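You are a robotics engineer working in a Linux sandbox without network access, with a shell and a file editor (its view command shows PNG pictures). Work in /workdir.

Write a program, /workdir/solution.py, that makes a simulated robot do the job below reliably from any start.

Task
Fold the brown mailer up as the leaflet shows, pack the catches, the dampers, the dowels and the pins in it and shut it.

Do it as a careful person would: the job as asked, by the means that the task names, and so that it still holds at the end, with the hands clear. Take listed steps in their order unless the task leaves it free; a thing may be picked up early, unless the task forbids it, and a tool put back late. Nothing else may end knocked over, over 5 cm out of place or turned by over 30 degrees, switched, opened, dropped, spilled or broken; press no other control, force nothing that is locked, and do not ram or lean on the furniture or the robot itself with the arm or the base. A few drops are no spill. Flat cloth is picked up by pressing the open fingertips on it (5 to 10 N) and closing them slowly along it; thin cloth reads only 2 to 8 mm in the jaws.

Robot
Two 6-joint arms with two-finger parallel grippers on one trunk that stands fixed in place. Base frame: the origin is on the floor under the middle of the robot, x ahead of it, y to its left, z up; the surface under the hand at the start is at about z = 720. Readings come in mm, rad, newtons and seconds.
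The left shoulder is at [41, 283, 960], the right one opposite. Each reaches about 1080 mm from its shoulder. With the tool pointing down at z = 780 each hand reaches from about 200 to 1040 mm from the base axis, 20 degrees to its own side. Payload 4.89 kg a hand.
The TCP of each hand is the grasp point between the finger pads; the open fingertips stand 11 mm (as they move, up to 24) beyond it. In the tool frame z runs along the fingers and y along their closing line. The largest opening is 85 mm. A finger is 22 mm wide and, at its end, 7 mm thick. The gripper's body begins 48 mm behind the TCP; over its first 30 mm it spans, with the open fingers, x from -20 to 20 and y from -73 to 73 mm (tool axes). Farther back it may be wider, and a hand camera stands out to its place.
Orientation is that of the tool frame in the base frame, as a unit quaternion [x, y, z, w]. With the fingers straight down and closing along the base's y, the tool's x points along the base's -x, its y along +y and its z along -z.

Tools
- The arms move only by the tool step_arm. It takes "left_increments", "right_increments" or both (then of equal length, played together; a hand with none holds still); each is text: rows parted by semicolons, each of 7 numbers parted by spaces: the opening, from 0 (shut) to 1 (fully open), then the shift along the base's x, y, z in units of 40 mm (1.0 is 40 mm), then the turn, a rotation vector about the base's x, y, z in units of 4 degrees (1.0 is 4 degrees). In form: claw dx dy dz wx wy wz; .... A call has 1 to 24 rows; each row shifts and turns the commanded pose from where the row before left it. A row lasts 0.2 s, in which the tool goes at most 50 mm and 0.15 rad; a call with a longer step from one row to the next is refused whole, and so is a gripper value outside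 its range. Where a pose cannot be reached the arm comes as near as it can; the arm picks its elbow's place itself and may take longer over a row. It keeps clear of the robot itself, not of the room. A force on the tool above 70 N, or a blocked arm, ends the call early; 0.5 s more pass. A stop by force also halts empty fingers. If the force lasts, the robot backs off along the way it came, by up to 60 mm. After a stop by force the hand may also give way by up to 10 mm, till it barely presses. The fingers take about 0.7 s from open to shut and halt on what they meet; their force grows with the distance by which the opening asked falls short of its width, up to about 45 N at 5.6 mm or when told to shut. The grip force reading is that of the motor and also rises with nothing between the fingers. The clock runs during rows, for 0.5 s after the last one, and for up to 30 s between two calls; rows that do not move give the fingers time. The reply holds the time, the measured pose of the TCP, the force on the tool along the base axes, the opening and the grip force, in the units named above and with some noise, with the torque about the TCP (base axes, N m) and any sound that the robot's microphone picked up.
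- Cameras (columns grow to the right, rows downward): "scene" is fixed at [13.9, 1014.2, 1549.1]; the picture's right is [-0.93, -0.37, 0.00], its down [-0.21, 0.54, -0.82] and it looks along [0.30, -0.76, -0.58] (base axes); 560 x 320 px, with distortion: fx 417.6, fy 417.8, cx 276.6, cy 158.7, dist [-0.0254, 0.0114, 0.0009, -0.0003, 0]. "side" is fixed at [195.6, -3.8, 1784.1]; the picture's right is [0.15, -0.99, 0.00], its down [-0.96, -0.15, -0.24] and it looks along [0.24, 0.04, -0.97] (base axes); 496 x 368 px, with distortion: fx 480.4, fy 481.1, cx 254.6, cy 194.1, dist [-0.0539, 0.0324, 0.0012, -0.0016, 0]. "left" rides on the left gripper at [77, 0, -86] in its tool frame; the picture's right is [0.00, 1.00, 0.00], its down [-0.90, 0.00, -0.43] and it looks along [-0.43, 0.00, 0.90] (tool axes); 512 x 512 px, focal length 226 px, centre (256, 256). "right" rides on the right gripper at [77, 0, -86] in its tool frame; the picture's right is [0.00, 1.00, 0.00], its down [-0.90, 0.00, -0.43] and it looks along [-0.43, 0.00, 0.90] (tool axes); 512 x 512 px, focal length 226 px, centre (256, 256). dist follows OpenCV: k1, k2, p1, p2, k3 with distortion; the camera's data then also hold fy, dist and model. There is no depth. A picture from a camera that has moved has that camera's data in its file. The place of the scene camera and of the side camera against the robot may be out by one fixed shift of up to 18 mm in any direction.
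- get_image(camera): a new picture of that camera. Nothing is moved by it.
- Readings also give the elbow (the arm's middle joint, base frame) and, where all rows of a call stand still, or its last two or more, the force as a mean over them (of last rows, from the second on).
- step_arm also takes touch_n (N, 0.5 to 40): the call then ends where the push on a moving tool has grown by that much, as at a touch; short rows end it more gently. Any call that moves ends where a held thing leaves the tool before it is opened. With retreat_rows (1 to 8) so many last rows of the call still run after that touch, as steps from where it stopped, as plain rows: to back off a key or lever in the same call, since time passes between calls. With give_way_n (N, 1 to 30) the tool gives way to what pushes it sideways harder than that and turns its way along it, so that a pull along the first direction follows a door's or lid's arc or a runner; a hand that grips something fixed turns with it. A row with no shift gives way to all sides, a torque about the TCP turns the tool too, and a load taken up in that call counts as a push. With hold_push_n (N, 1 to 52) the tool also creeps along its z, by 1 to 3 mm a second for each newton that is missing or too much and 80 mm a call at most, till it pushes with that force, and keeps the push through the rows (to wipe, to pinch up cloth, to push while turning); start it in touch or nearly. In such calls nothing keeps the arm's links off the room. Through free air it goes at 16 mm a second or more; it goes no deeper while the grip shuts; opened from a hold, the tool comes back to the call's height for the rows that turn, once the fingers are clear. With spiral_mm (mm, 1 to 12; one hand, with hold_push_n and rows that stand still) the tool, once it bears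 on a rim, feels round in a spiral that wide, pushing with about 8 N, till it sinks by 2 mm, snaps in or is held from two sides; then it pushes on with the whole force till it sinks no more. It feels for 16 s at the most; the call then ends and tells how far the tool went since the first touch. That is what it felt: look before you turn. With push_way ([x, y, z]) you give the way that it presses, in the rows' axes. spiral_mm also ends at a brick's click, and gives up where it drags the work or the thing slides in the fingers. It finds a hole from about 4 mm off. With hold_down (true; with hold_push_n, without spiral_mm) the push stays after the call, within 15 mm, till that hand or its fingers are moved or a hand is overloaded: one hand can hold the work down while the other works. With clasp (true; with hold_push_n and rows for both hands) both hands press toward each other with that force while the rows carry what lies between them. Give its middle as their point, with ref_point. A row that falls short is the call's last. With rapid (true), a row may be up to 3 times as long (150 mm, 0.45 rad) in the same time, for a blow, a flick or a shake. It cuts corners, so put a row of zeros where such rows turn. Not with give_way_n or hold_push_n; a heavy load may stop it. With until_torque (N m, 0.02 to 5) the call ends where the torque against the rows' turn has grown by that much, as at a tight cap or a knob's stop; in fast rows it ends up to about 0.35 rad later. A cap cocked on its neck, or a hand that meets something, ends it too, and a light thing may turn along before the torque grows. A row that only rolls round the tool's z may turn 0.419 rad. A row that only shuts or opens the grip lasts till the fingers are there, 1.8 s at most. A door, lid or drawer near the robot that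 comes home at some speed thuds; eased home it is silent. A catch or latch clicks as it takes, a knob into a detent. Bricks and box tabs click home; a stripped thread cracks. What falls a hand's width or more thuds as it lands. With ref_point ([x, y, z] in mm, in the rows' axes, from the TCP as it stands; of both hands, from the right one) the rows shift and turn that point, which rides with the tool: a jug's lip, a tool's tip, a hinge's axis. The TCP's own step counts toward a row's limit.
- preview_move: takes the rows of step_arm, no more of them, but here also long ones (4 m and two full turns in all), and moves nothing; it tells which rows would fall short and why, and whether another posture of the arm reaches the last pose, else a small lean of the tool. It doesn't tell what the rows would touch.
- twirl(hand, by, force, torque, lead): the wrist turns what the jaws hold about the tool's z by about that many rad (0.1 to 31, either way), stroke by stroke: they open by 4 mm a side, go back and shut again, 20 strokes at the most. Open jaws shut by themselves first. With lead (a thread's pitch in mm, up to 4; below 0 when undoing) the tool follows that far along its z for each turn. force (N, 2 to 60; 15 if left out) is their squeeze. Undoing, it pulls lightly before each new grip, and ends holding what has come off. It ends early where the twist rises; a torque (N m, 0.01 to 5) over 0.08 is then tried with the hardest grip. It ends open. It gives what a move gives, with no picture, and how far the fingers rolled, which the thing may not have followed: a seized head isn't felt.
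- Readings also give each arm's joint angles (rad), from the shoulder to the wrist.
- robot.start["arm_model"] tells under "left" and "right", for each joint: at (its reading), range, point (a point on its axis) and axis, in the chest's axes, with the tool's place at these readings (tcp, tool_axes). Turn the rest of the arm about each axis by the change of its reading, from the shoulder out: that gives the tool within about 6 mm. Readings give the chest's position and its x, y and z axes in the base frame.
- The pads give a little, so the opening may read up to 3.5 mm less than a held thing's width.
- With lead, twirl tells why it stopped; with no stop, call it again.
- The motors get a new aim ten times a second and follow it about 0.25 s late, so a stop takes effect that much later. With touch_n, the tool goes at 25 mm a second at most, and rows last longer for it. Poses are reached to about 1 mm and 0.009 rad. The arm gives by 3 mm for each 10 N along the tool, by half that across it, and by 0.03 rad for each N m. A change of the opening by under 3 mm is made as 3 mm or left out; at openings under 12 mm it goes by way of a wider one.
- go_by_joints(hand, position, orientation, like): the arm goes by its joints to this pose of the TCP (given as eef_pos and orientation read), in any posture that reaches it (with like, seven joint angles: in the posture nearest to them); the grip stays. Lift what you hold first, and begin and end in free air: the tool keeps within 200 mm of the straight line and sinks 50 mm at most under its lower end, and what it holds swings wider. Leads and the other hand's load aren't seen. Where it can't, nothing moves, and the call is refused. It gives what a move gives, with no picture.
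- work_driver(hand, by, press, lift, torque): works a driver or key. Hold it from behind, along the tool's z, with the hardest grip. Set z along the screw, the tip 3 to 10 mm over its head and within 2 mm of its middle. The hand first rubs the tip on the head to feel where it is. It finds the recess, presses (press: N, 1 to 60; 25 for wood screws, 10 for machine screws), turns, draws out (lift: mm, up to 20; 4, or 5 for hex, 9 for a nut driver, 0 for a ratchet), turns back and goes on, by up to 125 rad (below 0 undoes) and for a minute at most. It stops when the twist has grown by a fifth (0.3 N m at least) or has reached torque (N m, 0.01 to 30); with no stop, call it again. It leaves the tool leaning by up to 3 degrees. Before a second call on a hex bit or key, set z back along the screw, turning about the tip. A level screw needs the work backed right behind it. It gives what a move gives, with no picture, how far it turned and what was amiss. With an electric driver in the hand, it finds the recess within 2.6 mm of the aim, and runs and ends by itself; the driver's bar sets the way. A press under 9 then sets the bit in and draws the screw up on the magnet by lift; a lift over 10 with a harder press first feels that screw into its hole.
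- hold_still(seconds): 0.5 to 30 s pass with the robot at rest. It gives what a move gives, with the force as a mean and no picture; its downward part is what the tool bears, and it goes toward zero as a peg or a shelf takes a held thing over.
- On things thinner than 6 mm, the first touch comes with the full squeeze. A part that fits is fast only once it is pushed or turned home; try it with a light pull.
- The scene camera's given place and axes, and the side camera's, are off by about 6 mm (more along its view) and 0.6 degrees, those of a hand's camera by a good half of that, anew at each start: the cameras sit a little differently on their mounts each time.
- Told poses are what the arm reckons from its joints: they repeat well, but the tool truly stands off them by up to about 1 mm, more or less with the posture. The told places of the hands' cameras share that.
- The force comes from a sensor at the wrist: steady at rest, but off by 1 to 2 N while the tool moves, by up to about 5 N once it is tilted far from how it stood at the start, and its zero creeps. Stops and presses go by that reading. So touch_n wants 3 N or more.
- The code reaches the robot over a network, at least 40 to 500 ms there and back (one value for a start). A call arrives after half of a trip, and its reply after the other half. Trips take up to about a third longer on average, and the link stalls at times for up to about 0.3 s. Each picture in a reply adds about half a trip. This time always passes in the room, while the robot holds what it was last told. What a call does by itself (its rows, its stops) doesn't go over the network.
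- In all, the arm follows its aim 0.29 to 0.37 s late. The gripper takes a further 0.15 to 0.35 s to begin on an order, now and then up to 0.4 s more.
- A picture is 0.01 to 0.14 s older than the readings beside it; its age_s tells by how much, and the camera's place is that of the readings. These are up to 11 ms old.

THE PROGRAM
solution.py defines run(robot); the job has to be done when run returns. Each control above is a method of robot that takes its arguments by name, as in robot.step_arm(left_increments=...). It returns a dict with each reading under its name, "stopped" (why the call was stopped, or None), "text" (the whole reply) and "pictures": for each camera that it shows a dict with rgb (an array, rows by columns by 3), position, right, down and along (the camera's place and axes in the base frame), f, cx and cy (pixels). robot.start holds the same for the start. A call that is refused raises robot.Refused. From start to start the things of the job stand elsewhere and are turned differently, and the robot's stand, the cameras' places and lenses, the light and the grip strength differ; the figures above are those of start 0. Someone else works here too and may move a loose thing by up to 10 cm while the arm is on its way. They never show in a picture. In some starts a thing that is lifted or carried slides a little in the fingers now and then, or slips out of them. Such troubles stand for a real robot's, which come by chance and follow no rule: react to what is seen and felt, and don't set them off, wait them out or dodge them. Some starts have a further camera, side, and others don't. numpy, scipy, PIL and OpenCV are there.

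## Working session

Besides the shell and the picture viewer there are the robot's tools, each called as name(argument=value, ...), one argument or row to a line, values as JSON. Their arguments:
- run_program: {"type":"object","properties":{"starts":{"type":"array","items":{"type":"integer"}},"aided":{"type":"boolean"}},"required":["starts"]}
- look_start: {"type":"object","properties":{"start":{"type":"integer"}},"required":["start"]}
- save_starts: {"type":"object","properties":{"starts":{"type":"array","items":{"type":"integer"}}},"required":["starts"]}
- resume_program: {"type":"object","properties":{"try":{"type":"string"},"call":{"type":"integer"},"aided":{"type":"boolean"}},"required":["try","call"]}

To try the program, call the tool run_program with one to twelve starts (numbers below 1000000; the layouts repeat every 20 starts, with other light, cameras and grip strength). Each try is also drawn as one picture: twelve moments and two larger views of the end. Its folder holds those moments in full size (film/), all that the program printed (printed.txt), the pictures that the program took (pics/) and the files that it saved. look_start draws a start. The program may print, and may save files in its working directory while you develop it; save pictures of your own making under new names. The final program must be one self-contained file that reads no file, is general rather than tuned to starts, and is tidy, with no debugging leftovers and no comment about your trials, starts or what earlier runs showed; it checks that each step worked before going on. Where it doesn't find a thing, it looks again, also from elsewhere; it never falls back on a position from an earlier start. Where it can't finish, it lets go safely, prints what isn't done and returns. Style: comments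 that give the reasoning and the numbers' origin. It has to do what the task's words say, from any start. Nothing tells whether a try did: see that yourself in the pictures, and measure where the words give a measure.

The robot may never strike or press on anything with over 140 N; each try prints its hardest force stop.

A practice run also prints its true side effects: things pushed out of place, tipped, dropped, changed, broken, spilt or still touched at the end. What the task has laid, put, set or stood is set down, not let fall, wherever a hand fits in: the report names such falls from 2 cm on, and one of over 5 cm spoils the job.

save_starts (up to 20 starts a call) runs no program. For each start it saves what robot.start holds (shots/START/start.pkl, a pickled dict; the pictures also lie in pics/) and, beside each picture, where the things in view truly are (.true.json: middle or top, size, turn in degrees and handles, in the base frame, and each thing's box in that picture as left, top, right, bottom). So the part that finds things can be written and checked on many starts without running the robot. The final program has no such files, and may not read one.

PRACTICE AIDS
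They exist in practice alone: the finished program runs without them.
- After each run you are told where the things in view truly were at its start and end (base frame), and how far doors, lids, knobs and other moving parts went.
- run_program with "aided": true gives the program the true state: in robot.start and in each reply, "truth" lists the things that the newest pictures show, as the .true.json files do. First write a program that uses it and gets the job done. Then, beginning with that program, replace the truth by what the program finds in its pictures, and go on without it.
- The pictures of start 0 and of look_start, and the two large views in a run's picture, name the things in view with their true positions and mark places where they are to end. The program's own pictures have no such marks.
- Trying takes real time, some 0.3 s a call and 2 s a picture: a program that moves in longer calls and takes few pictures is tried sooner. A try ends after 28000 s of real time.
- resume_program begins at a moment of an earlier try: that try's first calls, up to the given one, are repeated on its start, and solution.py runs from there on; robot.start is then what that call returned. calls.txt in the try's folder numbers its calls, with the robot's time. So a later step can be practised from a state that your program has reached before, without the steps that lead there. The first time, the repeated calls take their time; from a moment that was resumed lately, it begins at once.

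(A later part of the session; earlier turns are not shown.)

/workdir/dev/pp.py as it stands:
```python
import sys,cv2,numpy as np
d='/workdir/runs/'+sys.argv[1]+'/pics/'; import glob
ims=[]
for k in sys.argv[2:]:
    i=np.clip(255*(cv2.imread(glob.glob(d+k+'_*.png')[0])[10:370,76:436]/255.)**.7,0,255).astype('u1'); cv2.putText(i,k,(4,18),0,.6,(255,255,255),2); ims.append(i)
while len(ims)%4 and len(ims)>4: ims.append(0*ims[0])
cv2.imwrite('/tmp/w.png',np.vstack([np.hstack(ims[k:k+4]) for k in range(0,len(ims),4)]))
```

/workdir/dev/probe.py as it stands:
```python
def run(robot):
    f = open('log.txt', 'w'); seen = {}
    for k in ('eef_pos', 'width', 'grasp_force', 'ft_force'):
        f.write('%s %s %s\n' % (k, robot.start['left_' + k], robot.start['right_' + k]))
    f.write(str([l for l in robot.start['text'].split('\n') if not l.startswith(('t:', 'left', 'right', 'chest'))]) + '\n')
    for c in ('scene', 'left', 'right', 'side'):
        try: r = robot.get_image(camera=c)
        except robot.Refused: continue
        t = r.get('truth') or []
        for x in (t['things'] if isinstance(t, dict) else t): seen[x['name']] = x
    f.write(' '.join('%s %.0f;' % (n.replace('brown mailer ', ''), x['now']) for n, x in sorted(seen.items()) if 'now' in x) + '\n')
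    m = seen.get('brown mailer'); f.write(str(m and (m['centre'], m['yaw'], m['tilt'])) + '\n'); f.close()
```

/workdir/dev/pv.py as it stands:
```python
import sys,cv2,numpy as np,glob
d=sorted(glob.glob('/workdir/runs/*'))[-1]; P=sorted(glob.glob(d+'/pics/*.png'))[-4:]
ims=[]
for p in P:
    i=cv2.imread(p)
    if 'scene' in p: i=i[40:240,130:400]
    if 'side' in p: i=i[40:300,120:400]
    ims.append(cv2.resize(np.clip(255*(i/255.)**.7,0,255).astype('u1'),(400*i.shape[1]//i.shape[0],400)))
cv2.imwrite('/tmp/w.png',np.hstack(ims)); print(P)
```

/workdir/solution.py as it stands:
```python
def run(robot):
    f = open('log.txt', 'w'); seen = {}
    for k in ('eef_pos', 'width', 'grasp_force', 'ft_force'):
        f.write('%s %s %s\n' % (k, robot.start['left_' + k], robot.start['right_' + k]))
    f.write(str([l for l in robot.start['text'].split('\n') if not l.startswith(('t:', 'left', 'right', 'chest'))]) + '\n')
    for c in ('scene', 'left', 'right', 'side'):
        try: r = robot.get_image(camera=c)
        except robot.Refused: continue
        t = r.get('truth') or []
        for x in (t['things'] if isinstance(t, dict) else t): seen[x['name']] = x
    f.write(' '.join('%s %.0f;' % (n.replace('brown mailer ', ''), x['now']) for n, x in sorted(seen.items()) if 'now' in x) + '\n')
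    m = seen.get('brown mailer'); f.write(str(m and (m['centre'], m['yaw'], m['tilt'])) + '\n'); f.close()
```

```bash
cd /workdir; cp dev/probe.py solution.py; ls runs | tail -12; sed -n 245,275p runs/084_start141/calls.txt | cut -c1-200; python3 dev/pp.py 084_start141 297 298
```

```text
083_start148
084_start141
084_start144
084_start150
084_start152
084_start153
084_start154
084_start155
084_start156
084_start157
085_start141
086_start141
245 700.9 s step_arm
246 702.3 s step_arm
247 702.4 s get_image
248 705.6 s step_arm
249 709.9 s step_arm
250 712.1 s step_arm
251 712.3 s get_image
252 712.5 s get_image
253 716.0 s step_arm
254 719.0 s step_arm
255 720.7 s step_arm
256 726.3 s step_arm
257 731.9 s step_arm
258 734.2 s step_arm
259 739.8 s step_arm
260 745.0 s step_arm
261 746.1 s step_arm
262 749.7 s step_arm
263 752.9 s step_arm
264 755.1 s step_arm
265 759.2 s step_arm
266 764.0 s step_arm
267 764.2 s get_image
268 764.4 s get_image
269 768.4 s step_arm
270 771.4 s step_arm
271 772.9 s step_arm
272 774.3 s step_arm
273 779.8 s step_arm
274 785.4 s step_arm
275 787.8 s step_arm
```

View /tmp/w.png

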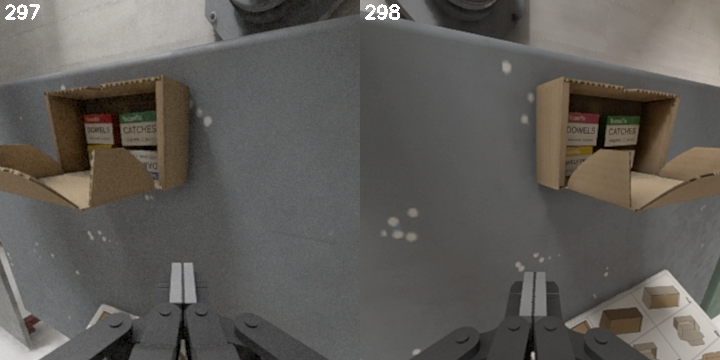

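resume_program(
  try="084_start141",
  call=258,
  aided=true,
)

```text
start 141: the program ran to its end; ended at 735 s after 4 calls; force stops 0; side effects: wr box right side is still touched; wr box right roll is still touched; picture: runs/087_start141/film.png
truly, at the start (base frame, mm): brown mailer middle [507.0, -3.0, 721.0], turned -88.0 degrees; catches middle [620.0, 397.0, 729.0], turned 134.0 degrees; brown mailer inside top [511.0, -3.0, 723.0], turned -88.0 degrees; dampers middle [739.0, 194.0, 729.0], turned -147.0 degrees; dowels middle [759.0, -211.0, 729.0], turned 106.0 degrees; pins middle [666.0, -372.0, 729.0], turned 55.0 degrees; brown mailer right inner wall middle [512.0, -190.0, 721.0], turned to 0.0 degrees (shut 90.0, open 0.0); brown mailer right lid wing middle [672.0, -105.0, 721.0], turned to 0.0 degrees (shut 90.0, open 0.0); brown mailer right back ear middle [591.0, -119.0, 721.0], turned to 0.0 degrees (shut 90.0, open 0.0); brown mailer right wall top middle [512.0, -159.0, 721.0], turned to 0.0 degrees (shut 90.0, open 0.0); brown mailer left inner wall middle [501.0, 184.0, 721.0], turned to 0.0 degrees (shut 90.0, open 0.0); brown mailer right outer wall middle [511.0, -129.0, 721.0], turned to -0.0 degrees (shut 90.0, open 0.0); brown mailer left wall top middle [502.0, 154.0, 721.0], turned to 0.0 degrees (shut 90.0, open 0.0); brown mailer left back ear middle [584.0, 118.0, 721.0], turned to 0.0 degrees (shut 90.0, open 0.0); brown mailer left lid wing middle [666.0, 109.0, 721.0], turned to 0.0 degrees (shut 90.0, open 0.0); brown mailer left outer wall middle [503.0, 123.0, 721.0], turned to -0.0 degrees (shut 90.0, open 0.0)
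truly, at the end (base frame, mm): brown mailer middle [486.0, 0.0, 721.0], turned -90.0 degrees; catches middle [475.0, 36.0, 732.0], turned 92.0 degrees; brown mailer inside top [490.0, 0.0, 723.0], turned -90.0 degrees; dampers middle [520.0, 34.0, 732.0], turned -90.0 degrees; dowels middle [476.0, -41.0, 732.0], turned 90.0 degrees; pins middle [515.0, -44.0, 732.0], turned 92.0 degrees; brown mailer right wall top middle [486.0, -95.0, 777.0], turned to 86.1 degrees (shut 90.0, open 0.0); brown mailer right outer wall middle [486.0, -98.0, 749.0], turned to 89.8 degrees (shut 90.0, open 0.0); brown mailer right inner wall middle [486.0, -91.0, 750.0], turned to 93.2 degrees (shut 90.0, open 0.0); brown mailer tuck flap middle [525.0, 0.0, 899.0], turned to 43.2 degrees (shut 90.0, open 0.0); brown mailer right lid wing middle [521.0, -85.0, 830.0], turned to 93.1 degrees (shut 90.0, open 0.0); brown mailer front wall middle [432.0, 0.0, 749.0], turned to 90.1 degrees (shut 90.0, open 0.0); brown mailer lid middle [541.0, 1.0, 829.0], turned to -0.1 degrees (shut 90.0, open 0.0); brown mailer back wall middle [540.0, 1.0, 749.0], turned to 89.5 degrees (shut 90.0, open 0.0); brown mailer left lid wing middle [521.0, 86.0, 830.0], turned to 94.5 degrees (shut 90.0, open 0.0); brown mailer left wall top middle [486.0, 96.0, 776.0], turned to 93.4 degrees (shut 90.0, open 0.0)
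truly, parts that move: brown mailer right inner wall turns from 90 (shut) to 0 (open) degrees: 0 at the start, 0 to 107.1 on the way, 93.2 at the end; brown mailer right lid wing turns from 90 (shut) to 0 (open) degrees: 0 at the start, 0 to 172 on the way, 93.1 at the end; brown mailer right back ear turns from 90 (shut) to 0 (open) degrees: 0 at the start, -0.1 to 162.6 on the way, 89.5 at the end; brown mailer right wall top turns from 90 (shut) to 0 (open) degrees: 0 at the start, 0 to 97.4 on the way, 86.1 at the end; brown mailer left inner wall turns from 90 (shut) to 0 (open) degrees: 0 at the start, 0 to 110.5 on the way, 85.8 at the end; brown mailer right outer wall turns from 90 (shut) to 0 (open) degrees: -0 at the start, -0.3 to 90.5 on the way, 89.8 at the end; brown mailer left wall top turns from 90 (shut) to 0 (open) degrees: 0 at the start, 0 to 94 on the way, 93.4 at the end; brown mailer left back ear turns from 90 (shut) to 0 (open) degrees: 0 at the start, 0 to 160.7 on the way, 89.5 at the end
```

```bash
cd /workdir; cat runs/087_start141/log.txt; python3 dev/pv.py; cat runs/085_start141/log.txt; cat runs/086_start141/log.txt
```

```text
eef_pos [544.6, -46.4, 943.5] [456.1, -109.0, 797.3]
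width 80.7 0.0
grasp_force 0.0 35.7
ft_force [-0.4, 0.7, 0.2] [-4.6, -2.5, 11.8]
[]
back wall 90; front wall 90; left lid wing 94; left wall top 93; lid -0; right back ear 90; right front ear 90; right inner wall 93; right lid wing 93; right outer wall 90; right wall top 86; tuck flap 43;
([486.0, 0.0, 721.0], -90.0, 0)
['/workdir/runs/087_start141/pics/307_scene.png', '/workdir/runs/087_start141/pics/308_left.png', '/workdir/runs/087_start141/pics/309_right.png', '/workdir/runs/087_start141/pics/310_side.png']
eef_pos [481.9, -46.6, 866.1] [455.8, -109.6, 798.2]
width 46.9 0.0
grasp_force 17.4 35.0
ft_force [2.5, 2.9, 6.8] [-5.4, -2.9, -1.4]
["stopped in row 2 (left hand): the force on the tool changed by as much as was asked; the commanded pose now lies on the row's line, as far along as the tool got"]
back wall 91; front wall 90; left lid wing 94; left wall top 93; lid 10; right back ear 90; right front ear 90; right inner wall 93; right lid wing 93; right outer wall 90; right wall top 86; tuck flap 122;
([468.0, 1.0, 721.0], -89.0, 0)
eef_pos [490.8, -46.5, 878.6] [456.2, -109.0, 797.3]
width 70.0 0.0
grasp_force 35.1 35.0
ft_force [5.8, 3.6, 16.5] [-4.7, -2.6, 11.6]
[]
back wall 91; front wall 90; left lid wing 94; left wall top 93; lid 19; right back ear 90; right front ear 90; right inner wall 93; right lid wing 93; right outer wall 90; right wall top 86; tuck flap 57;
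([485.0, 1.0, 721.0], -89.0, 0)
```

View /tmp/w.png

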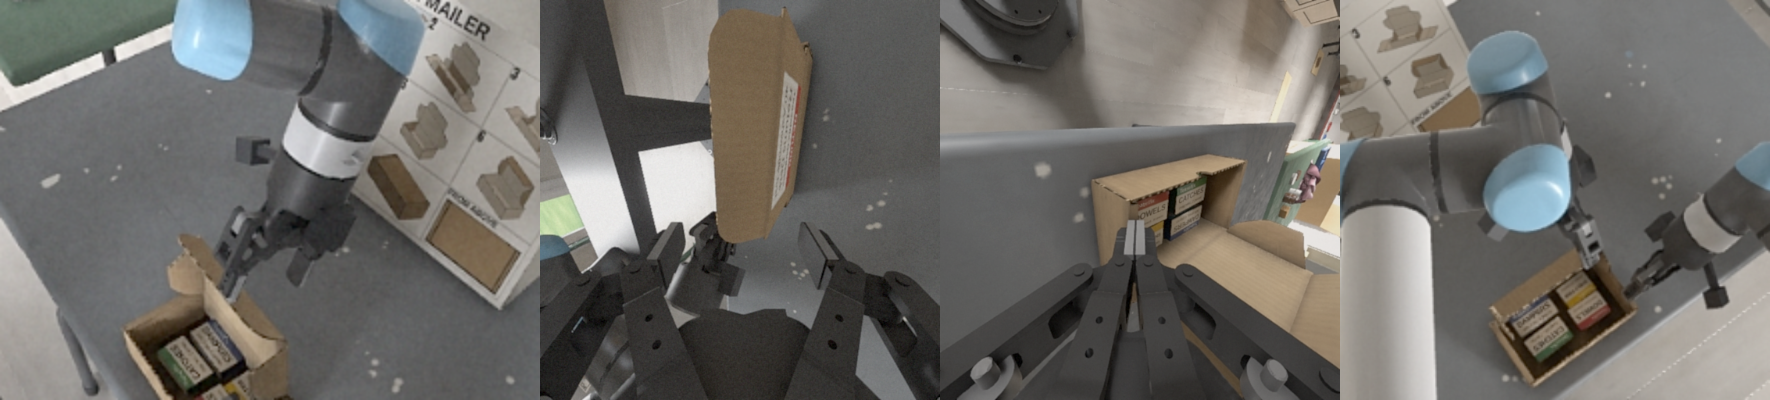

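resume_program(
  try="084_start141",
  call=255,
  aided=true,
)

```text
start 141: the program ran to its end; ended at 722 s after 4 calls; force stops 0; side effects: wr box right side is still touched; wr box right roll is still touched; picture: runs/088_start141/film.png
truly, at the start (base frame, mm): brown mailer middle [507.0, -3.0, 721.0], turned -88.0 degrees; catches middle [620.0, 397.0, 729.0], turned 134.0 degrees; brown mailer inside top [511.0, -3.0, 723.0], turned -88.0 degrees; dampers middle [739.0, 194.0, 729.0], turned -147.0 degrees; dowels middle [759.0, -211.0, 729.0], turned 106.0 degrees; pins middle [666.0, -372.0, 729.0], turned 55.0 degrees; brown mailer right inner wall middle [512.0, -190.0, 721.0], turned to 0.0 degrees (shut 90.0, open 0.0); brown mailer right lid wing middle [672.0, -105.0, 721.0], turned to 0.0 degrees (shut 90.0, open 0.0); brown mailer right back ear middle [591.0, -119.0, 721.0], turned to 0.0 degrees (shut 90.0, open 0.0); brown mailer right wall top middle [512.0, -159.0, 721.0], turned to 0.0 degrees (shut 90.0, open 0.0); brown mailer left inner wall middle [501.0, 184.0, 721.0], turned to 0.0 degrees (shut 90.0, open 0.0); brown mailer right outer wall middle [511.0, -129.0, 721.0], turned to -0.0 degrees (shut 90.0, open 0.0); brown mailer left wall top middle [502.0, 154.0, 721.0], turned to 0.0 degrees (shut 90.0, open 0.0); brown mailer left back ear middle [584.0, 118.0, 721.0], turned to 0.0 degrees (shut 90.0, open 0.0); brown mailer left lid wing middle [666.0, 109.0, 721.0], turned to 0.0 degrees (shut 90.0, open 0.0); brown mailer left outer wall middle [503.0, 123.0, 721.0], turned to -0.0 degrees (shut 90.0, open 0.0)
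truly, at the end (base frame, mm): brown mailer middle [486.0, 0.0, 721.0], turned -90.0 degrees; catches middle [475.0, 36.0, 732.0], turned 92.0 degrees; brown mailer inside top [490.0, 0.0, 723.0], turned -90.0 degrees; dampers middle [520.0, 34.0, 732.0], turned -90.0 degrees; dowels middle [475.0, -41.0, 732.0], turned 90.0 degrees; pins middle [514.0, -44.0, 732.0], turned 92.0 degrees; brown mailer right wall top middle [486.0, -95.0, 777.0], turned to 86.0 degrees (shut 90.0, open 0.0); brown mailer right outer wall middle [486.0, -98.0, 749.0], turned to 89.6 degrees (shut 90.0, open 0.0); brown mailer right inner wall middle [486.0, -91.0, 750.0], turned to 93.2 degrees (shut 90.0, open 0.0); brown mailer right lid wing middle [521.0, -84.0, 830.0], turned to 97.2 degrees (shut 90.0, open 0.0); brown mailer front wall middle [432.0, 0.0, 749.0], turned to 90.1 degrees (shut 90.0, open 0.0); brown mailer lid middle [541.0, 0.0, 829.0], turned to -0.1 degrees (shut 90.0, open 0.0); brown mailer back wall middle [540.0, 0.0, 749.0], turned to 89.5 degrees (shut 90.0, open 0.0); brown mailer left lid wing middle [521.0, 86.0, 830.0], turned to 94.5 degrees (shut 90.0, open 0.0); brown mailer tuck flap middle [525.0, 0.0, 899.0], turned to 43.2 degrees (shut 90.0, open 0.0); brown mailer left wall top middle [486.0, 96.0, 776.0], turned to 93.4 degrees (shut 90.0, open 0.0)
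truly, parts that move: brown mailer right inner wall turns from 90 (shut) to 0 (open) degrees: 0 at the start, 0 to 107.1 on the way, 93.2 at the end; brown mailer right lid wing turns from 90 (shut) to 0 (open) degrees: 0 at the start, 0 to 172 on the way, 97.2 at the end; brown mailer right back ear turns from 90 (shut) to 0 (open) degrees: 0 at the start, -0.1 to 162.6 on the way, 89.5 at the end; brown mailer right wall top turns from 90 (shut) to 0 (open) degrees: 0 at the start, 0 to 97.4 on the way, 86 at the end; brown mailer left inner wall turns from 90 (shut) to 0 (open) degrees: 0 at the start, 0 to 110.5 on the way, 85.8 at the end; brown mailer right outer wall turns from 90 (shut) to 0 (open) degrees: -0 at the start, -0.3 to 90.5 on the way, 89.6 at the end; brown mailer left wall top turns from 90 (shut) to 0 (open) degrees: 0 at the start, 0 to 94 on the way, 93.4 at the end; brown mailer left back ear turns from 90 (shut) to 0 (open) degrees: 0 at the start, 0 to 160.7 on the way, 89.5 at the end
```

```bash
cd /workdir; cat $(ls -d runs/* | tail -1)/log.txt; grep -h "Fl\|TF" runs/07[0-9]_*/log.txt | grep -o "TF[0-9]*" | sort | uniq -c | sort -k2 | tr '\n' ' '
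```

```text
eef_pos [482.0, 126.7, 968.4] [455.9, -108.9, 797.4]
width 0.0 0.0
grasp_force 31.6 35.7
ft_force [-0.1, 0.3, -0.3] [-5.5, -2.2, 11.7]
[]
back wall 90; front wall 90; left lid wing 94; left wall top 93; lid -0; right back ear 90; right front ear 90; right inner wall 93; right lid wing 97; right outer wall 90; right wall top 86; tuck flap 43;
([486.0, 0.0, 721.0], -90.0, 0)
      2 TF       1 TF104       1 TF109       5 TF110       2 TF111       1 TF112       1 TF114       2 TF115       1 TF26       1 TF28       2 TF53       6 TF54       1 TF58       2 TF88       6 TF89       1 TF9       2 TF90 
```

```bash
cd /workdir; sed -n 275,330p runs/084_start141/calls.txt | cut -c1-60 | tr '\n' ';'; cat runs/084_start141/printed.txt; ls runs/084_start141/pics | tail -22 | tr '\n' ' '
```

```text
275 787.8 s step_arm;276 793.4 s step_arm;277 798.7 s step_arm;278 803.1 s step_arm;279 804.9 s step_arm;280 806.9 s step_arm;281 811.1 s step_arm;282 813.4 s step_arm;283 814.4 s step_arm;284 819.1 s step_arm;285 819.3 s get_image;286 819.6 s get_image;287 822.2 s step_arm;288 822.4 s get_image;289 822.7 s get_image;290 826.0 s step_arm;291 827.0 s step_arm;292 829.1 s step_arm;293 830.1 s step_arm;294 832.1 s step_arm;295 832.2 s get_image;296 832.5 s get_image;297 835.7 s step_arm;298 835.9 s get_image;299 836.1 s get_image;300 839.5 s step_arm;301 840.4 s step_arm;302 842.6 s step_arm;303 843.6 s step_arm;304 845.5 s step_arm;305 845.7 s get_image;306 846.0 s get_image;307 850.3 s step_arm;308 850.4 s get_image;309 850.7 s get_image;310 854.3 s step_arm;311 855.3 s step_arm;312 857.4 s step_arm;313 858.4 s step_arm;shutting the lid: the flap does not bend
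shutting the lid: the flap does not bend
shutting the lid: the mailer is not where and as it should be
shutting the lid: the mailer is not where and as it should be
shutting the lid: the mailer is not where and as it should be
Not done: shutting the lid
335_right.json 335_right.png 337_left.json 337_left.png 338_right.json 338_right.png 344_left.json 344_left.png 345_right.json 345_right.png 347_left.json 347_left.png 348_right.json 348_right.png 354_left.json 354_left.png 355_right.json 355_right.png 357_left.json 357_left.png 358_right.json 358_right.png 
```

resume_program(
  try="084_start141",
  call=275,
  aided=true,
)

```text
start 141: the program ran to its end; ended at 789 s after 4 calls; force stops 0; side effects: wr box right side is still touched; wr box right roll is still touched; picture: runs/089_start141/film.png
truly, at the start (base frame, mm): brown mailer middle [507.0, -3.0, 721.0], turned -88.0 degrees; catches middle [620.0, 397.0, 729.0], turned 134.0 degrees; brown mailer inside top [511.0, -3.0, 723.0], turned -88.0 degrees; dampers middle [739.0, 194.0, 729.0], turned -147.0 degrees; dowels middle [759.0, -211.0, 729.0], turned 106.0 degrees; pins middle [666.0, -372.0, 729.0], turned 55.0 degrees; brown mailer right inner wall middle [512.0, -190.0, 721.0], turned to 0.0 degrees (shut 90.0, open 0.0); brown mailer right lid wing middle [672.0, -105.0, 721.0], turned to 0.0 degrees (shut 90.0, open 0.0); brown mailer right back ear middle [591.0, -119.0, 721.0], turned to 0.0 degrees (shut 90.0, open 0.0); brown mailer right wall top middle [512.0, -159.0, 721.0], turned to 0.0 degrees (shut 90.0, open 0.0); brown mailer left inner wall middle [501.0, 184.0, 721.0], turned to 0.0 degrees (shut 90.0, open 0.0); brown mailer right outer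 wall middle [511.0, -129.0, 721.0], turned to -0.0 degrees (shut 90.0, open 0.0); brown mailer left wall top middle [502.0, 154.0, 721.0], turned to 0.0 degrees (shut 90.0, open 0.0); brown mailer left back ear middle [584.0, 118.0, 721.0], turned to 0.0 degrees (shut 90.0, open 0.0); brown mailer left lid wing middle [666.0, 109.0, 721.0], turned to 0.0 degrees (shut 90.0, open 0.0); brown mailer left outer wall middle [503.0, 123.0, 721.0], turned to -0.0 degrees (shut 90.0, open 0.0)
truly, at the end (base frame, mm): brown mailer middle [465.0, 1.0, 721.0], turned -89.0 degrees; catches middle [454.0, 37.0, 732.0], turned 93.0 degrees; brown mailer inside top [469.0, 1.0, 723.0], turned -89.0 degrees; dampers middle [498.0, 35.0, 732.0], turned -89.0 degrees; dowels middle [456.0, -41.0, 732.0], turned 91.0 degrees; pins middle [494.0, -43.0, 732.0], turned 93.0 degrees; brown mailer right wall top middle [467.0, -94.0, 777.0], turned to 86.1 degrees (shut 90.0, open 0.0); brown mailer right outer wall middle [467.0, -97.0, 749.0], turned to 90.4 degrees (shut 90.0, open 0.0); brown mailer right inner wall middle [467.0, -90.0, 750.0], turned to 93.1 degrees (shut 90.0, open 0.0); brown mailer right lid wing middle [494.0, -85.0, 826.0], turned to 91.2 degrees (shut 90.0, open 0.0); brown mailer tuck flap middle [483.0, 1.0, 890.0], turned to 56.8 degrees (shut 90.0, open 0.0); brown mailer front wall middle [411.0, 0.0, 749.0], turned to 90.1 degrees (shut 90.0, open 0.0); brown mailer lid middle [512.0, 2.0, 828.0], turned to 8.8 degrees (shut 90.0, open 0.0); brown mailer back wall middle [519.0, 2.0, 749.0], turned to 89.4 degrees (shut 90.0, open 0.0); brown mailer left lid wing middle [490.0, 87.0, 826.0], turned to 94.4 degrees (shut 90.0, open 0.0); brown mailer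 left wall top middle [462.0, 96.0, 776.0], turned to 93.2 degrees (shut 90.0, open 0.0)
truly, parts that move: brown mailer right inner wall turns from 90 (shut) to 0 (open) degrees: 0 at the start, 0 to 93.2 on the way, 93.1 at the end; brown mailer right lid wing turns from 90 (shut) to 0 (open) degrees: 0 at the start, 0 to 93.1 on the way, 91.2 at the end; brown mailer right back ear turns from 90 (shut) to 0 (open) degrees: 0 at the start, 0 to 0 on the way, 0 at the end; brown mailer right wall top turns from 90 (shut) to 0 (open) degrees: 0 at the start, 0 to 86.1 on the way, 86.1 at the end; brown mailer left inner wall turns from 90 (shut) to 0 (open) degrees: 0 at the start, 0 to 86.1 on the way, 86.1 at the end; brown mailer right outer wall turns from 90 (shut) to 0 (open) degrees: -0 at the start, -0 to 90.4 on the way, 90.4 at the end; brown mailer left wall top turns from 90 (shut) to 0 (open) degrees: 0 at the start, 0 to 93.4 on the way, 93.2 at the end; brown mailer left back ear turns from 90 (shut) to 0 (open) degrees: 0 at the start, 0 to 0 on the way, 0 at the end
```

```bash
cd /workdir; cat $(ls -d runs/* | tail -1)/log.txt; python3 dev/pv.py
```

```text
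eef_pos [526.8, -45.3, 956.9] [445.9, -110.6, 796.4]
width 80.3 0.0
grasp_force 0.0 35.7
ft_force [-1.0, 1.2, 0.0] [-3.2, -4.7, 11.4]
[]
back wall 89; front wall 90; left inner wall 86; left lid wing 94; left wall top 93; lid 9; right inner wall 93; right lid wing 91; right outer wall 90; right wall top 86; tuck flap 57;
([465.0, 1.0, 721.0], -89.0, 0)
['/workdir/runs/089_start141/pics/327_scene.png', '/workdir/runs/089_start141/pics/328_left.png', '/workdir/runs/089_start141/pics/329_right.png', '/workdir/runs/089_start141/pics/330_side.png']
```

View /tmp/w.png

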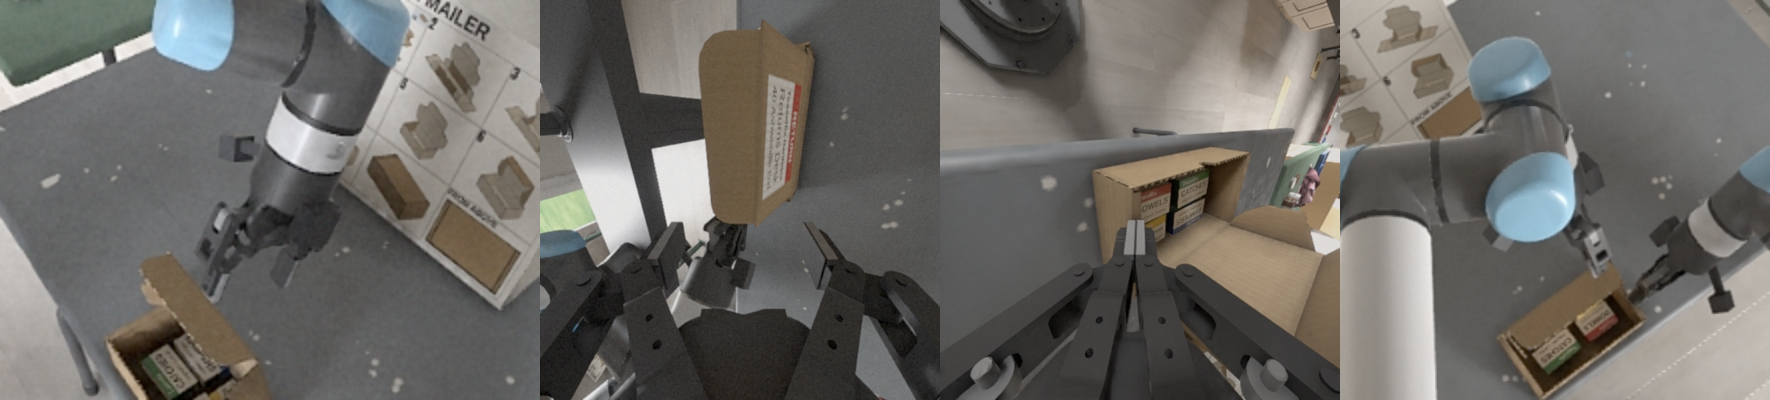

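```bash
cd /workdir; cat src/c_lay.py
```

```text
# ---------------------------------------------------------------- the scene, and laying the blank ready

HULL = flat(cv2.convexHull(np.vstack(MAILER.outlines(dict(x=0, y=0, yaw=0)))[:, :2].astype('f4'))[:, 0])
HUB = vec(0, 45, 0)           # the middle of the smallest circle round the blank
WALL = 58                     # the height of the finished walls
PLACE = dict(x=8, y=8, yaw=4)  # how far the mailer is expected to have crept between two looks


def distances(places, outlines):
    """How far each place lies outside the nearest of these outlines."""
    outlines = [outline[:, :2].astype('f4') for outline in outlines]
    return vec(*(min(-cv2.pointPolygonTest(outline, (x, y), True) for outline in outlines) for x, y in places))


class Scene:
    """What is known of the table, the mailer and the cartons."""

    def __init__(self, robot):
        self.rig = Rig(robot)
        self.left, self.right = self.hands = self.rig.hands
        self.cartons = make_cartons()
        self.state = self.table = self.bench = self.stand = self.holder = None
        self.failed = []          # the cages with which the blank's last slides have broken off

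    @property
    def box(self): return Frame.of(self.state)

    @property
    def stands(self): return bool(self.state) and self.state.get('back', 0) > 50

    @staticmethod
    def rise(hand, speed=220):
        """Go straight up, over everything: the upright lid is 215 high, and the leaflet 265."""
        hand.point = vec(*END)
        return hand.by(BASE, (0, 0, max(0, 290 - hand.aim(BASE)[2])), speed=speed)

    def overlook(self, x, y, turn, lean=0, z=320):
        """Pictures from high above, with the cameras turned outward by this much."""
        for hand in self.hands:
            s = hand.side
            self.rise(hand).to(BASE, (x, -s * y, z), 180 + s * turn, (0, -s * lean), 85, END, 220).wait()
        self.rig.run()
        return self.rig.shoot()

    def survey(self):
        """Find everything. The blank also serves to calibrate the cameras, seen with them turned three ways."""
        shots = []
        for x, y in ((0, 0), (-60, 90), (70, -40)):
            shots += self.overlook(450 + x, 220 + y, 0) + self.overlook(560 + x, 190 + y, -90, 20, 300)
            shots += self.overlook(640 + x, 220 + y, 90)
            state = search_mailer(shots[-6:], dict(x=540, y=0, yaw=0), 260, 180)
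            self.state, tally = fit(MAILER, state, PLACE, shots, [s.card for s in shots], (12, 7, 4, 3, 3), calibrate=1)
            self.table = Table(shots)
            missing = [c.name for c in self.cartons if not c.find(shots, self.table.places(6))]
            missing += ['mailer'] * (agreement(tally) < .7) + ['leaflet'] * (not self.table.found)
            trace(self, 'survey', tally, shots); print(self.left.mount, self.right.mount, self.table.front, self.table.left, self.table.right, vec(*self.table.dbg[1].values()), missing)  #D
            if not missing:
                return self.choose_bench()
        raise Snag('cannot find the ' + ', '.join(missing))

    def choose_bench(self):
        """The blank is folded between the arms, lid away from the robot, its front edge 25 mm onto the table.

        Low, leaning hands clear the chest from x = 275 on (the floor's middle at 384), and easily from 470 on."""
        nearest = max(self.table.front + 134, 384)

        def cost(place):
            x, y = place
            gap = self.table.gap(Frame(x, y, -90).out(HULL)).min()
            return 5 * max(0, 16 - gap) + .1 * abs(y) + .3 * abs(x - max(nearest, 470))

        x, y = min(lattice(nearest, nearest + 50, -80, 80, 5), key=cost)
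        # With its walls up the mailer needs less room, and stands as near to the easy distance as the table allows.
        self.bench, self.stand = Frame(x, y, -90), Frame(max(self.table.front + 85, 470), 0, -90)
        print('bench', x, y, self.table.gap(self.bench.out(HULL)).min())  #D

    def review(self):
        """Find the flat blank and the cartons anew: any of them may have been moved."""
        shots = []
        for x, y, turn in ((190, 250, 90), (130, 220, 0), (330, 330, 90)):
            shots += self.overlook(max(self.table.front + x, 450), y, turn)
            state = search_mailer(shots, self.state, 140, 60)
            state, tally = fit(MAILER, state, PLACE, shots, [s.card for s in shots])
            missing = [c.name for c in self.cartons if not c.find(shots, self.table.places(6))]
            trace(self, 'review', tally, shots, state)  #D
            if agreement(tally) > .7:
                self.state = state
                if not missing:
                    return
        raise Snag('cannot find the ' + ', '.join(missing or ['mailer']))

    # ------------------------------------------------------------ cartons

    def hand_for(self, place): return self.left if place[1] > self.bench.origin[1] else self.right

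    @staticmethod
    def hand_balls(frame, lean, place):
        """Middles and radii that cover the open hand at a carton, leaning toward its camera."""
        R = frame.R @ attitude(-90, 0, -lean)
        return [np.array(part) for part in zip(*balls(sum(hand_rods(85), []), frame.out(place) - 16 * R[:, 2], R))]

    def clears_mailer(self, hand_balls):
        """The standing mailer counts as two blocks: the tray, and the lid with its wings and some room behind."""
        middles, radii = hand_balls
        points = self.box.into(middles)
        return not self.stands or all(
            (np.linalg.norm(points - np.clip(points, low, high), axis=1) > radii).all()
            for low, high in (((-102, -58, 0), (102, 58, 60)), ((-137, 48, 55), (137, 90, 220))))

    def fits(self, hand, frame, lean, place=(0, 0, 8)):
        """Can the open hand stand at a carton like this, clear of the leaflet, the mailer and the robot itself?"""
        middles, radii = hand_balls = self.hand_balls(frame, lean, place)
        return (hand.can_reach(frame.out(place), frame.R @ attitude(-90, 0, -lean))
                and (self.table.gap(middles) > radii).all() and self.clears_mailer(hand_balls))

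    @staticmethod
    def grip_frame(carton):
        """The carton's frame, turned so that a hand with spin -90 has its camera on the robot's side."""
        return Frame(carton.state['x'], carton.state['y'], 180 + carton.state['yaw'] % 180)

    def base_at(self, carton):
        """What a carton at its place would lie on: the table, the mailer's floor or the top of a side wall."""
        x, y, _ = np.abs(self.box.into(carton.frame.origin))
        return 0 if not self.stands or x > 104 or y > 56 else BOARD if x < 85 else WALL

    def hover(self, carton):
        """Bring a hand's camera straight above a carton, where its coloured sides don't show."""
        frame, box = self.grip_frame(carton), self.box
        # The camera stands 77 mm beside the tool's axis and 110 mm back, so a lean of 15 degrees moves it by 30.
        if self.base_at(carton):
            hand = min(self.hands, key=lambda hand: math.hypot(*hand.aim(box)[:2]))
            place = box.into(frame.origin)[0] - hand.side * 77, -30, 130
            return self.travel(hand, box, place, -90 + 90 * hand.side, (0, 0), 0).settle()
        hand = self.hand_for(frame.origin)
        views = [(y, z, lean) for z in (130, 250)
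                 for y, lean in ((77, 0), (47, -15), (17, -30), (107, 15), (30, 0), (30, 15), (0, 25), (-30, 15))]
        y, z, lean = next(((y, z, lean) for y, z, lean in views if self.fits(hand, frame, lean, (0, y, z))), views[-1])
        return self.travel(hand, frame, (0, y, z), -90, (0, -lean), 85).settle()

    def spot(self, carton):
        """Look at a carton, and from farther off if it has gone, till it is seen lying where it was thought to be."""
        def seen(shots, places, base=0):
            # The labels of cartons that are packed already must not be taken for this one's.
            outside = places[(np.abs(self.box.into(flat(places))[:, :2]) > (110, 70)).any(1) | (not self.stands)]
            return not base and carton.find(shots, outside) or carton.find_by_colour(shots, places, self.state, base)

        places = self.table.places(5)
        places = places[self.table.gap(flat(places) + BASE.origin) > 0]
        for _ in range(5):
            before, base, hand = carton.frame.origin, self.base_at(carton), self.hover(carton)
            if not seen(self.rig.shoot(hand), places[np.linalg.norm(places - before[:2], axis=1) < 160], base):
                x = max(self.table.front + 150, 450)
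                need(any(seen(self.overlook(x, y, turn), places) for y, turn in ((300, 90), (330, 0), (180, 0))),
                     'cannot find the ' + carton.name)
            elif math.dist(before, carton.frame.origin) < 20 and base == self.base_at(carton):
                trace_carton(self, carton)  #D
                return hand
            trace_carton(self, carton, 'rough')  #D
        raise Snag('the %s will not lie still' % carton.name)

    def travel(self, hand, frame, place, spin, lean, w, point=END):
        """Go to a place; over everything, unless it is near."""
        hand.point = vec(*END)
        here, there = hand.aim(BASE), BASE.into(frame.out(place))
        if math.dist(here[:2], there[:2]) > 130:
            self.rise(hand)
            R = frame.R @ attitude(spin, *lean)
            top = next((z for z in range(290, 150, -20) if hand.can_reach(frame.out((*place[:2], z)), R)), 150)
            hand.to(frame, (*place[:2], top), spin, lean, w, speed=220)
        return hand.to(frame, place, spin, lean, w, point)

    def take(self, hand, carton, lean):
        """Grip a carton by its ends, and lift it over the others. Where it could meet something, the hand feels."""
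        frame, z = self.grip_frame(carton), carton.grip
        above, w = (max(z + 20, WALL + 12), carton.span + 10) if carton.base else (z + 20, min(carton.span + 20, 85))
        hand.to(frame, (0, 0, above + 32), -90, (0, -lean), w, (0, 0, reach(carton.span)))
        hand.to(frame, (0, 0, above), speed=80).settle()
        hand.to(frame, (0, 0, z), speed=15).wait().run(touch_n=8)
        if hand.at(frame)[2] < z + 2:
            # 6 mm short of the width gives the full squeeze.
            hand.wait(5, carton.span - 7).run()
            print('grip', carton.name, hand.width, self.rig.last[hand.name + '_grasp_force'])  #D
            if self.holds(hand, carton):
                hand.to(frame, (0, 0, z + 28), speed=60)
                return True
            hand.wait(4, w).settle()
        hand.to(frame, (0, 0, above + 72))
        return False

    @staticmethod
    def holds(hand, carton):
        """The pads give, so the opening may read up to 3.5 mm less than the carton's length."""
        return abs(hand.width - carton.span) < 3.6

    def carry(self, hand, carton):
        """Run the path with a carton in the hand, and tell whether it is still there. A lost one is expected below."""
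        try:
            hand.wait().run(carrying=True)
        except Snag:
            if self.holds(hand, carton) and 'left the tool' not in str(self.rig.last['stopped']):
                raise
        carton.state = Frame(*hand.at(BASE)[:2], hand.angles[0] + 90).state
        if self.holds(hand, carton):
            return True
        hand.by(BASE, (0, 0, 70)).run()
        return False

    def keep_free(self, path):
        """Outlines that the blank sweeps on its way, and those in which the hands work low or round the upright lid."""
        outlines = [frame.out(HULL) for frame in path]
        # The blank goes 74 mm toward the robot while its back wall is folded.
        outlines += [self.bench.out(HULL), self.bench.out(HULL - (0, 74, 0)), self.stand.out(HULL)]
        beside = rectangle(-340, 340, -70, 40)
        behind = [(-255, 0), (255, 0), (255, 110), (190, 175), (-190, 175), (-255, 110)]
        return outlines + [self.stand.out(flat(beside)), self.stand.out(flat(behind))]

    def in_the_way(self, carton, outlines):
        """Does it lie in one of these outlines, or where the leaning hand couldn't take it for packing?"""
        frame = self.grip_frame(carton)
        # No carton reaches farther than 40 mm from its middle.
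        return (distances([frame.origin[:2]], outlines)[0] < 50
                or not self.fits(self.hand_for(frame.origin), frame, 15))

    def park(self, carton, outlines):
        """Set a carton down on the nearest free place from which it can be packed."""
        hand = self.spot(carton)
        start = self.grip_frame(carton)
        lean = next((lean for lean in (0, 15, -15, -30) if self.fits(hand, start, lean)), 0)
        places = self.table.places(20, 75)
        for other in self.cartons:
            if other is not carton:
                places = places[np.linalg.norm(places - other.frame.origin[:2], axis=1) > 110]
        places = sorted(places[distances(places, outlines) > 65], key=lambda place: math.dist(place, start.origin[:2]))
        goals = (Frame(x, y, -90) for x, y in places if self.hand_for((x, y)) is hand)
        goal = next((goal for goal in goals if self.table.gap(np.linspace(start.origin, goal.origin, 9)[2:]).min() > 70
                     and all(self.fits(hand, goal, angle) for angle in (lean, 20))), None)
        need(goal, 'no free place for the ' + carton.name)
        print('park', carton.name, start.origin[:2], goal.origin[:2], lean)  #D
        if self.take(hand, carton, lean) and self.carry(hand.to(goal, (0, 0, 36), -90, (0, -lean)), carton):
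            hand.to(goal, (0, 0, 18), speed=40).run(carrying=True)
            hand.to(goal, (0, 0, 7.5), speed=10).wait().run(touch_n=6)
            hand.wait(4, min(carton.length + 16, 85)).settle().by(BASE, (0, 0, 80))

    # ------------------------------------------------------------ sliding the blank

    def route(self, turn):
        """Frames that take the blank to the bench, drawn toward the robot wherever the leaflet is in the way."""
        start, goal = self.box, self.bench
        shift = goal.out(HUB) - start.out(HUB)
        n = math.ceil(max(abs(turn) / 3, np.linalg.norm(shift) / 10))
        gap = min(14, *(self.table.gap(frame.out(HULL)).min() - 1 for frame in (start, goal)))

        def frame(k, pull):
            yaw = start.yaw + turn * k / n
            return Frame(*(start.out(HUB) + shift * k / n - turn_z(yaw) @ HUB)[:2] - (pull, 0), yaw)

        pulls = [next(pull for pull in range(0, 400, 2) if self.table.gap(frame(k, pull).out(HULL)).min() >= gap)
                 for k in range(n + 1)]
        return [frame(k, pull) for k, pull in enumerate(pulls)]

    @staticmethod
    def nook(hand, cage, play, z=0):
        """The arguments of Hand.to that stand one finger in the corner between an ear and a side.

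        The hands take opposite corners. A finger's sloping back would ride up on the board, so its pad faces the side,
        and a lean lifts the other finger."""
        (u, v), spin, w = -hand.side * vec(*cage[:2]), cage[2], 50
        place = u * (144.5 + 11 + play), v * (55.5 + BALL + play), BALL + z
        return place, spin, (0, 8 * v), w, (0, -v * cos(spin) * (w / 2 + BALL), reach(w) - BALL)

    def stroke(self, path, cage):
        """The part of the path that the hands can do in this cage, without crossing or turning right round."""
        spin = (cage[2] + path[0].yaw) % 360 - 180
        for k, frame in enumerate(path):
            nooks = [self.nook(hand, cage, 7) for hand in self.hands]
            left, right = tips = [frame.out(nook[0]) for nook in nooks]
            reached = all(hand.can_reach(tip, frame.R @ attitude(cage[2], *nook[2]))
                          for hand, tip, nook in zip(self.hands, tips, nooks))
            if not reached or left[1] - right[1] < 100 or abs(spin + frame.yaw - path[0].yaw) > 135:
                return path[:k]
        return path

    def best_cage(self, path):
        """The cage that gets farthest and has not just failed. Of equals, that whose pads push along with the turn."""
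        def merit(cage):
            steps = len(self.stroke(path, cage))
            return steps > 1, -self.failed.count(cage), steps, -cage[0] * cage[1] * (path[-1].yaw - path[0].yaw)

        return max(((u, v, spin) for u in (1, -1) for v in (1, -1) for spin in (0, 180)), key=merit)

    def plan_slide(self):
        """Shift and turn at once. If the turn would take a corner out of reach, the blank first comes nearer."""
        routes = self.route(wrap(self.bench.yaw - self.box.yaw)), self.route(0)
        return max(routes, key=lambda path: len(self.stroke(path, self.best_cage(path))) > 1)

    def slide(self, path):
        """Cage the blank between two fingertips, with play so that it isn't squeezed, and move it along."""
        cage = self.best_cage(path)
        path = self.stroke(path, cage)
        self.failed.append(cage)
        print('stroke', cage, len(path), path and vec(*path[-1].origin[:2], path[-1].yaw))  #D
        need(len(path) > 1, 'cannot get at the blank')

        def both(frame, play, heights, **how):
            for hand, z in zip(self.hands, heights):
                hand.to(frame, *self.nook(hand, cage, play, z), **how)

        start = path[0]
        for hand in self.hands:
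            self.travel(hand, start, *self.nook(hand, cage, 7, 70)).wait()
        self.rig.run()
        shots = self.rig.shoot()
        state, tally = fit(MAILER, self.state, PLACE, shots, [s.card for s in shots], calibrate=.3)
        trace(self, 'cage', tally, shots, state)  #D
        if agreement(tally) < .6 or math.dist(Frame.of(state).origin, start.origin) > 8:
            return
        # Feel for the table, unless the finger is beyond its edge: a tip 2 mm too high would pass over the board.
        start = Frame.of(state)
        for z, speed in ((20, 80), (5, 25), (-2, 5)):
            both(start, 7, (z, z), speed=speed)
        self.left.wait(), self.right.rest()
        heights = [max(hand.at(start)[2] - BALL, -.5) for hand in self.hands]
        print('table', vec(*heights)); self.left.tare(); self.right.tare()  #D
        if max(heights) < 2:
            both(start, 7, heights, steps=1)
            both(start, 1.5, heights, steps=2)
            for before, frame in zip(path, path[1:]):
                both(frame, 1.5, heights, steps=math.ceil(math.dist(before.origin, frame.origin) / 14))
            self.left.wait(); self.right.rest(); rep(self.left, frame); rep(self.right, frame)  #D
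            both(path[-1], 6, heights, steps=3)
            self.state.update(path[-1].state)
        for hand in self.hands:
            hand.by(BASE, (0, 0, 40), speed=80)
        self.rig.run()

    def lay_out(self):
        """Bring the blank to the bench, and first the cartons out of its way."""
        for _ in range(12):                                   # a half turn takes several strokes
            ready = math.dist(self.box.origin, self.bench.origin) < 8 and abs(wrap(self.box.yaw + 90)) < 4
            path = [self.box] if ready else self.plan_slide()
            outlines = self.keep_free(path)
            blocking = [carton for carton in self.cartons if self.in_the_way(carton, outlines)]
            if ready and not blocking:
                return
            # The farthest goes first, and so leaves the nearer places to the others.
            for carton in sorted(blocking, key=lambda carton: -abs(carton.state['y'])):
                self.park(carton, outlines)
            if not blocking:
                self.slide(path)
                self.failed.clear()
            self.review()
        raise Snag('the blank does not come to its place')
```

```bash
cd /workdir; sed -n 128,215p runs/084_start150/calls.txt | sed 's/ s step_arm//; s/ s get_image/ IMG/' | tr '\n' ';'; cat runs/084_start150/printed.txt; python3 dev/pp.py 084_start150 180 216 217 229
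```

```text
128 349.9;129 352.6;130 354.2;131 357.0;132 358.7;133 364.3;134 366.2;135 368.5;136 368.6 IMG;137 374.6;138 376.1;139 382.7;140 384.0;141 386.1;142 389.2;143 393.9;144 396.2;145 396.4 IMG;146 398.9;147 405.2;148 410.9;149 414.1;150 415.1;151 418.0;152 420.6;153 426.3;154 437.6;155 439.1;156 442.1;157 446.2;158 452.1;159 455.7;160 458.6;161 462.4;162 463.9;163 466.1;164 470.0;165 471.4;166 473.5;167 477.4;168 478.8;169 481.1;170 485.0;171 486.5;172 489.1;173 493.8;174 496.0;175 499.9;176 504.1;177 504.4 IMG;178 504.7 IMG;179 509.8;180 515.8;181 521.4;182 522.9;183 530.0;184 531.0;185 533.1;186 535.7;187 540.4;188 542.7;189 542.9 IMG;190 545.4;191 551.7;192 557.4;193 559.0;194 561.8;195 564.2;196 569.9;197 572.9;198 575.6;199 578.5;200 581.1;201 585.8;202 590.5;203 590.7 IMG;204 591.0 IMG;205 596.6;206 600.9;207 603.1;208 605.5;209 607.7;210 612.4;211 616.7;212 616.9 IMG;213 617.2 IMG;214 622.6;215 626.9;locking the right side: the tabs have not clicked home
locking the right side: stopped in row 12 (right hand): the force on the tool passed its limit at 70 N (the readings are from after the stop); the commanded pose is now the measured one
locking the right side: did not get hold of the front wall
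locking the right side: did not get hold of the front wall
locking the right side: did not get hold of the front wall
Not done: locking the right side, locking the left side, packing the catches, packing the dampers, packing the dowels, packing the pins, folding the wings and the flap, shutting the lid
```

View /tmp/w.png

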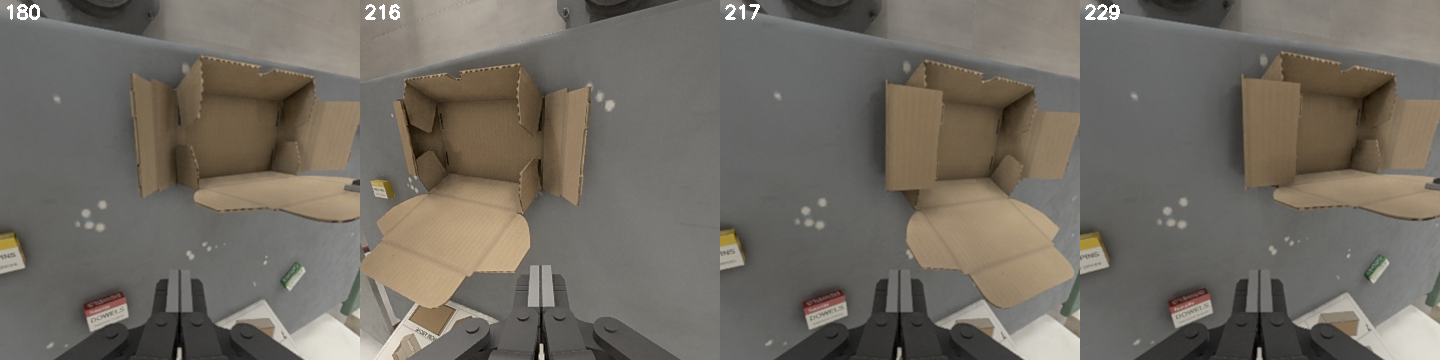

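resume_program(
  try="084_start150",
  call=158,
  aided=true,
)

```text
start 150: the program ran to its end; ended at 453 s after 4 calls; force stops 0; side effects: wr box front is still touched; wr box right side is still touched; wr box right inner is still touched; picture: runs/090_start150/film.png
truly, at the start (base frame, mm): brown mailer middle [555.0, 110.0, 721.0], turned -120.0 degrees; catches middle [816.0, 227.0, 729.0], turned 131.0 degrees; brown mailer inside top [558.0, 108.0, 723.0], turned -120.0 degrees; dampers middle [476.0, 379.0, 729.0], turned 97.0 degrees; dowels middle [687.0, -183.0, 729.0], turned 16.0 degrees; pins middle [575.0, -169.0, 729.0], turned 33.0 degrees; brown mailer left inner wall middle [649.0, 272.0, 721.0], turned to 0.0 degrees (shut 90.0, open 0.0); brown mailer left wall top middle [633.0, 246.0, 721.0], turned to 0.0 degrees (shut 90.0, open 0.0); brown mailer left front ear middle [545.0, 253.0, 721.0], turned to -0.0 degrees (shut 90.0, open 0.0); brown mailer left outer wall middle [618.0, 219.0, 721.0], turned to -0.0 degrees (shut 90.0, open 0.0); brown mailer left back ear middle [683.0, 172.0, 721.0], turned to 0.0 degrees (shut 90.0, open 0.0); brown mailer right back ear middle [564.0, -33.0, 721.0], turned to 0.0 degrees (shut 90.0, open 0.0); brown mailer right inner wall middle [461.0, -52.0, 721.0], turned to 0.0 degrees (shut 90.0, open 0.0); brown mailer right lid wing middle [641.0, -64.0, 721.0], turned to 0.0 degrees (shut 90.0, open 0.0); brown mailer right wall top middle [476.0, -26.0, 721.0], turned to 0.0 degrees (shut 90.0, open 0.0); brown mailer front wall middle [484.0, 151.0, 721.0], turned to 0.0 degrees (shut 90.0, open 0.0)
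truly, at the end (base frame, mm): brown mailer middle [496.0, -4.0, 722.0], turned -90.0 degrees; catches middle [816.0, 227.0, 729.0], turned 131.0 degrees; brown mailer inside top [500.0, -4.0, 724.0], turned -90.0 degrees; dampers middle [477.0, 412.0, 729.0], turned 90.0 degrees; dowels middle [716.0, -229.0, 729.0], turned 90.0 degrees; pins middle [596.0, -329.0, 729.0], turned 90.0 degrees; brown mailer right front ear middle [465.0, -99.0, 750.0], turned to 89.7 degrees (shut 90.0, open 0.0); brown mailer right outer wall middle [497.0, -102.0, 750.0], turned to 90.1 degrees (shut 90.0, open 0.0); brown mailer right inner wall middle [497.0, -96.0, 753.0], turned to 113.3 degrees (shut 90.0, open 0.0); brown mailer front wall middle [441.0, -4.0, 751.0], turned to 87.5 degrees (shut 90.0, open 0.0); brown mailer right wall top middle [497.0, -99.0, 779.0], turned to 66.7 degrees (shut 90.0, open 0.0); brown mailer left front ear middle [465.0, 92.0, 750.0], turned to 88.0 degrees (shut 90.0, open 0.0); brown mailer left outer wall middle [496.0, 116.0, 740.0], turned to 38.8 degrees (shut 90.0, open 0.0); brown mailer left back ear middle [526.0, 93.0, 748.0], turned to 86.4 degrees (shut 90.0, open 0.0); brown mailer left wall top middle [496.0, 140.0, 759.0], turned to 4.5 degrees (shut 90.0, open 0.0); brown mailer back wall middle [550.0, -4.0, 749.0], turned to 91.0 degrees (shut 90.0, open 0.0)
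truly, parts that move: brown mailer left inner wall turns from 90 (shut) to 0 (open) degrees: 0 at the start, 0 to 9.2 on the way, 6.9 at the end; brown mailer left wall top turns from 90 (shut) to 0 (open) degrees: 0 at the start, 0 to 8.9 on the way, 4.5 at the end; brown mailer left front ear turns from 90 (shut) to 0 (open) degrees: -0 at the start, -0.3 to 167.6 on the way, 88 at the end; brown mailer left outer wall turns from 90 (shut) to 0 (open) degrees: -0 at the start, -0.2 to 71.1 on the way, 38.8 at the end; brown mailer left back ear turns from 90 (shut) to 0 (open) degrees: 0 at the start, 0 to 163.8 on the way, 86.4 at the end; brown mailer right back ear turns from 90 (shut) to 0 (open) degrees: 0 at the start, -0.1 to 163.8 on the way, 89.6 at the end; brown mailer right inner wall turns from 90 (shut) to 0 (open) degrees: 0 at the start, 0 to 114 on the way, 113.3 at the end; brown mailer right lid wing turns from 90 (shut) to 0 (open) degrees: 0 at the start, 0 to 0.1 on the way, 0.1 at the end
```

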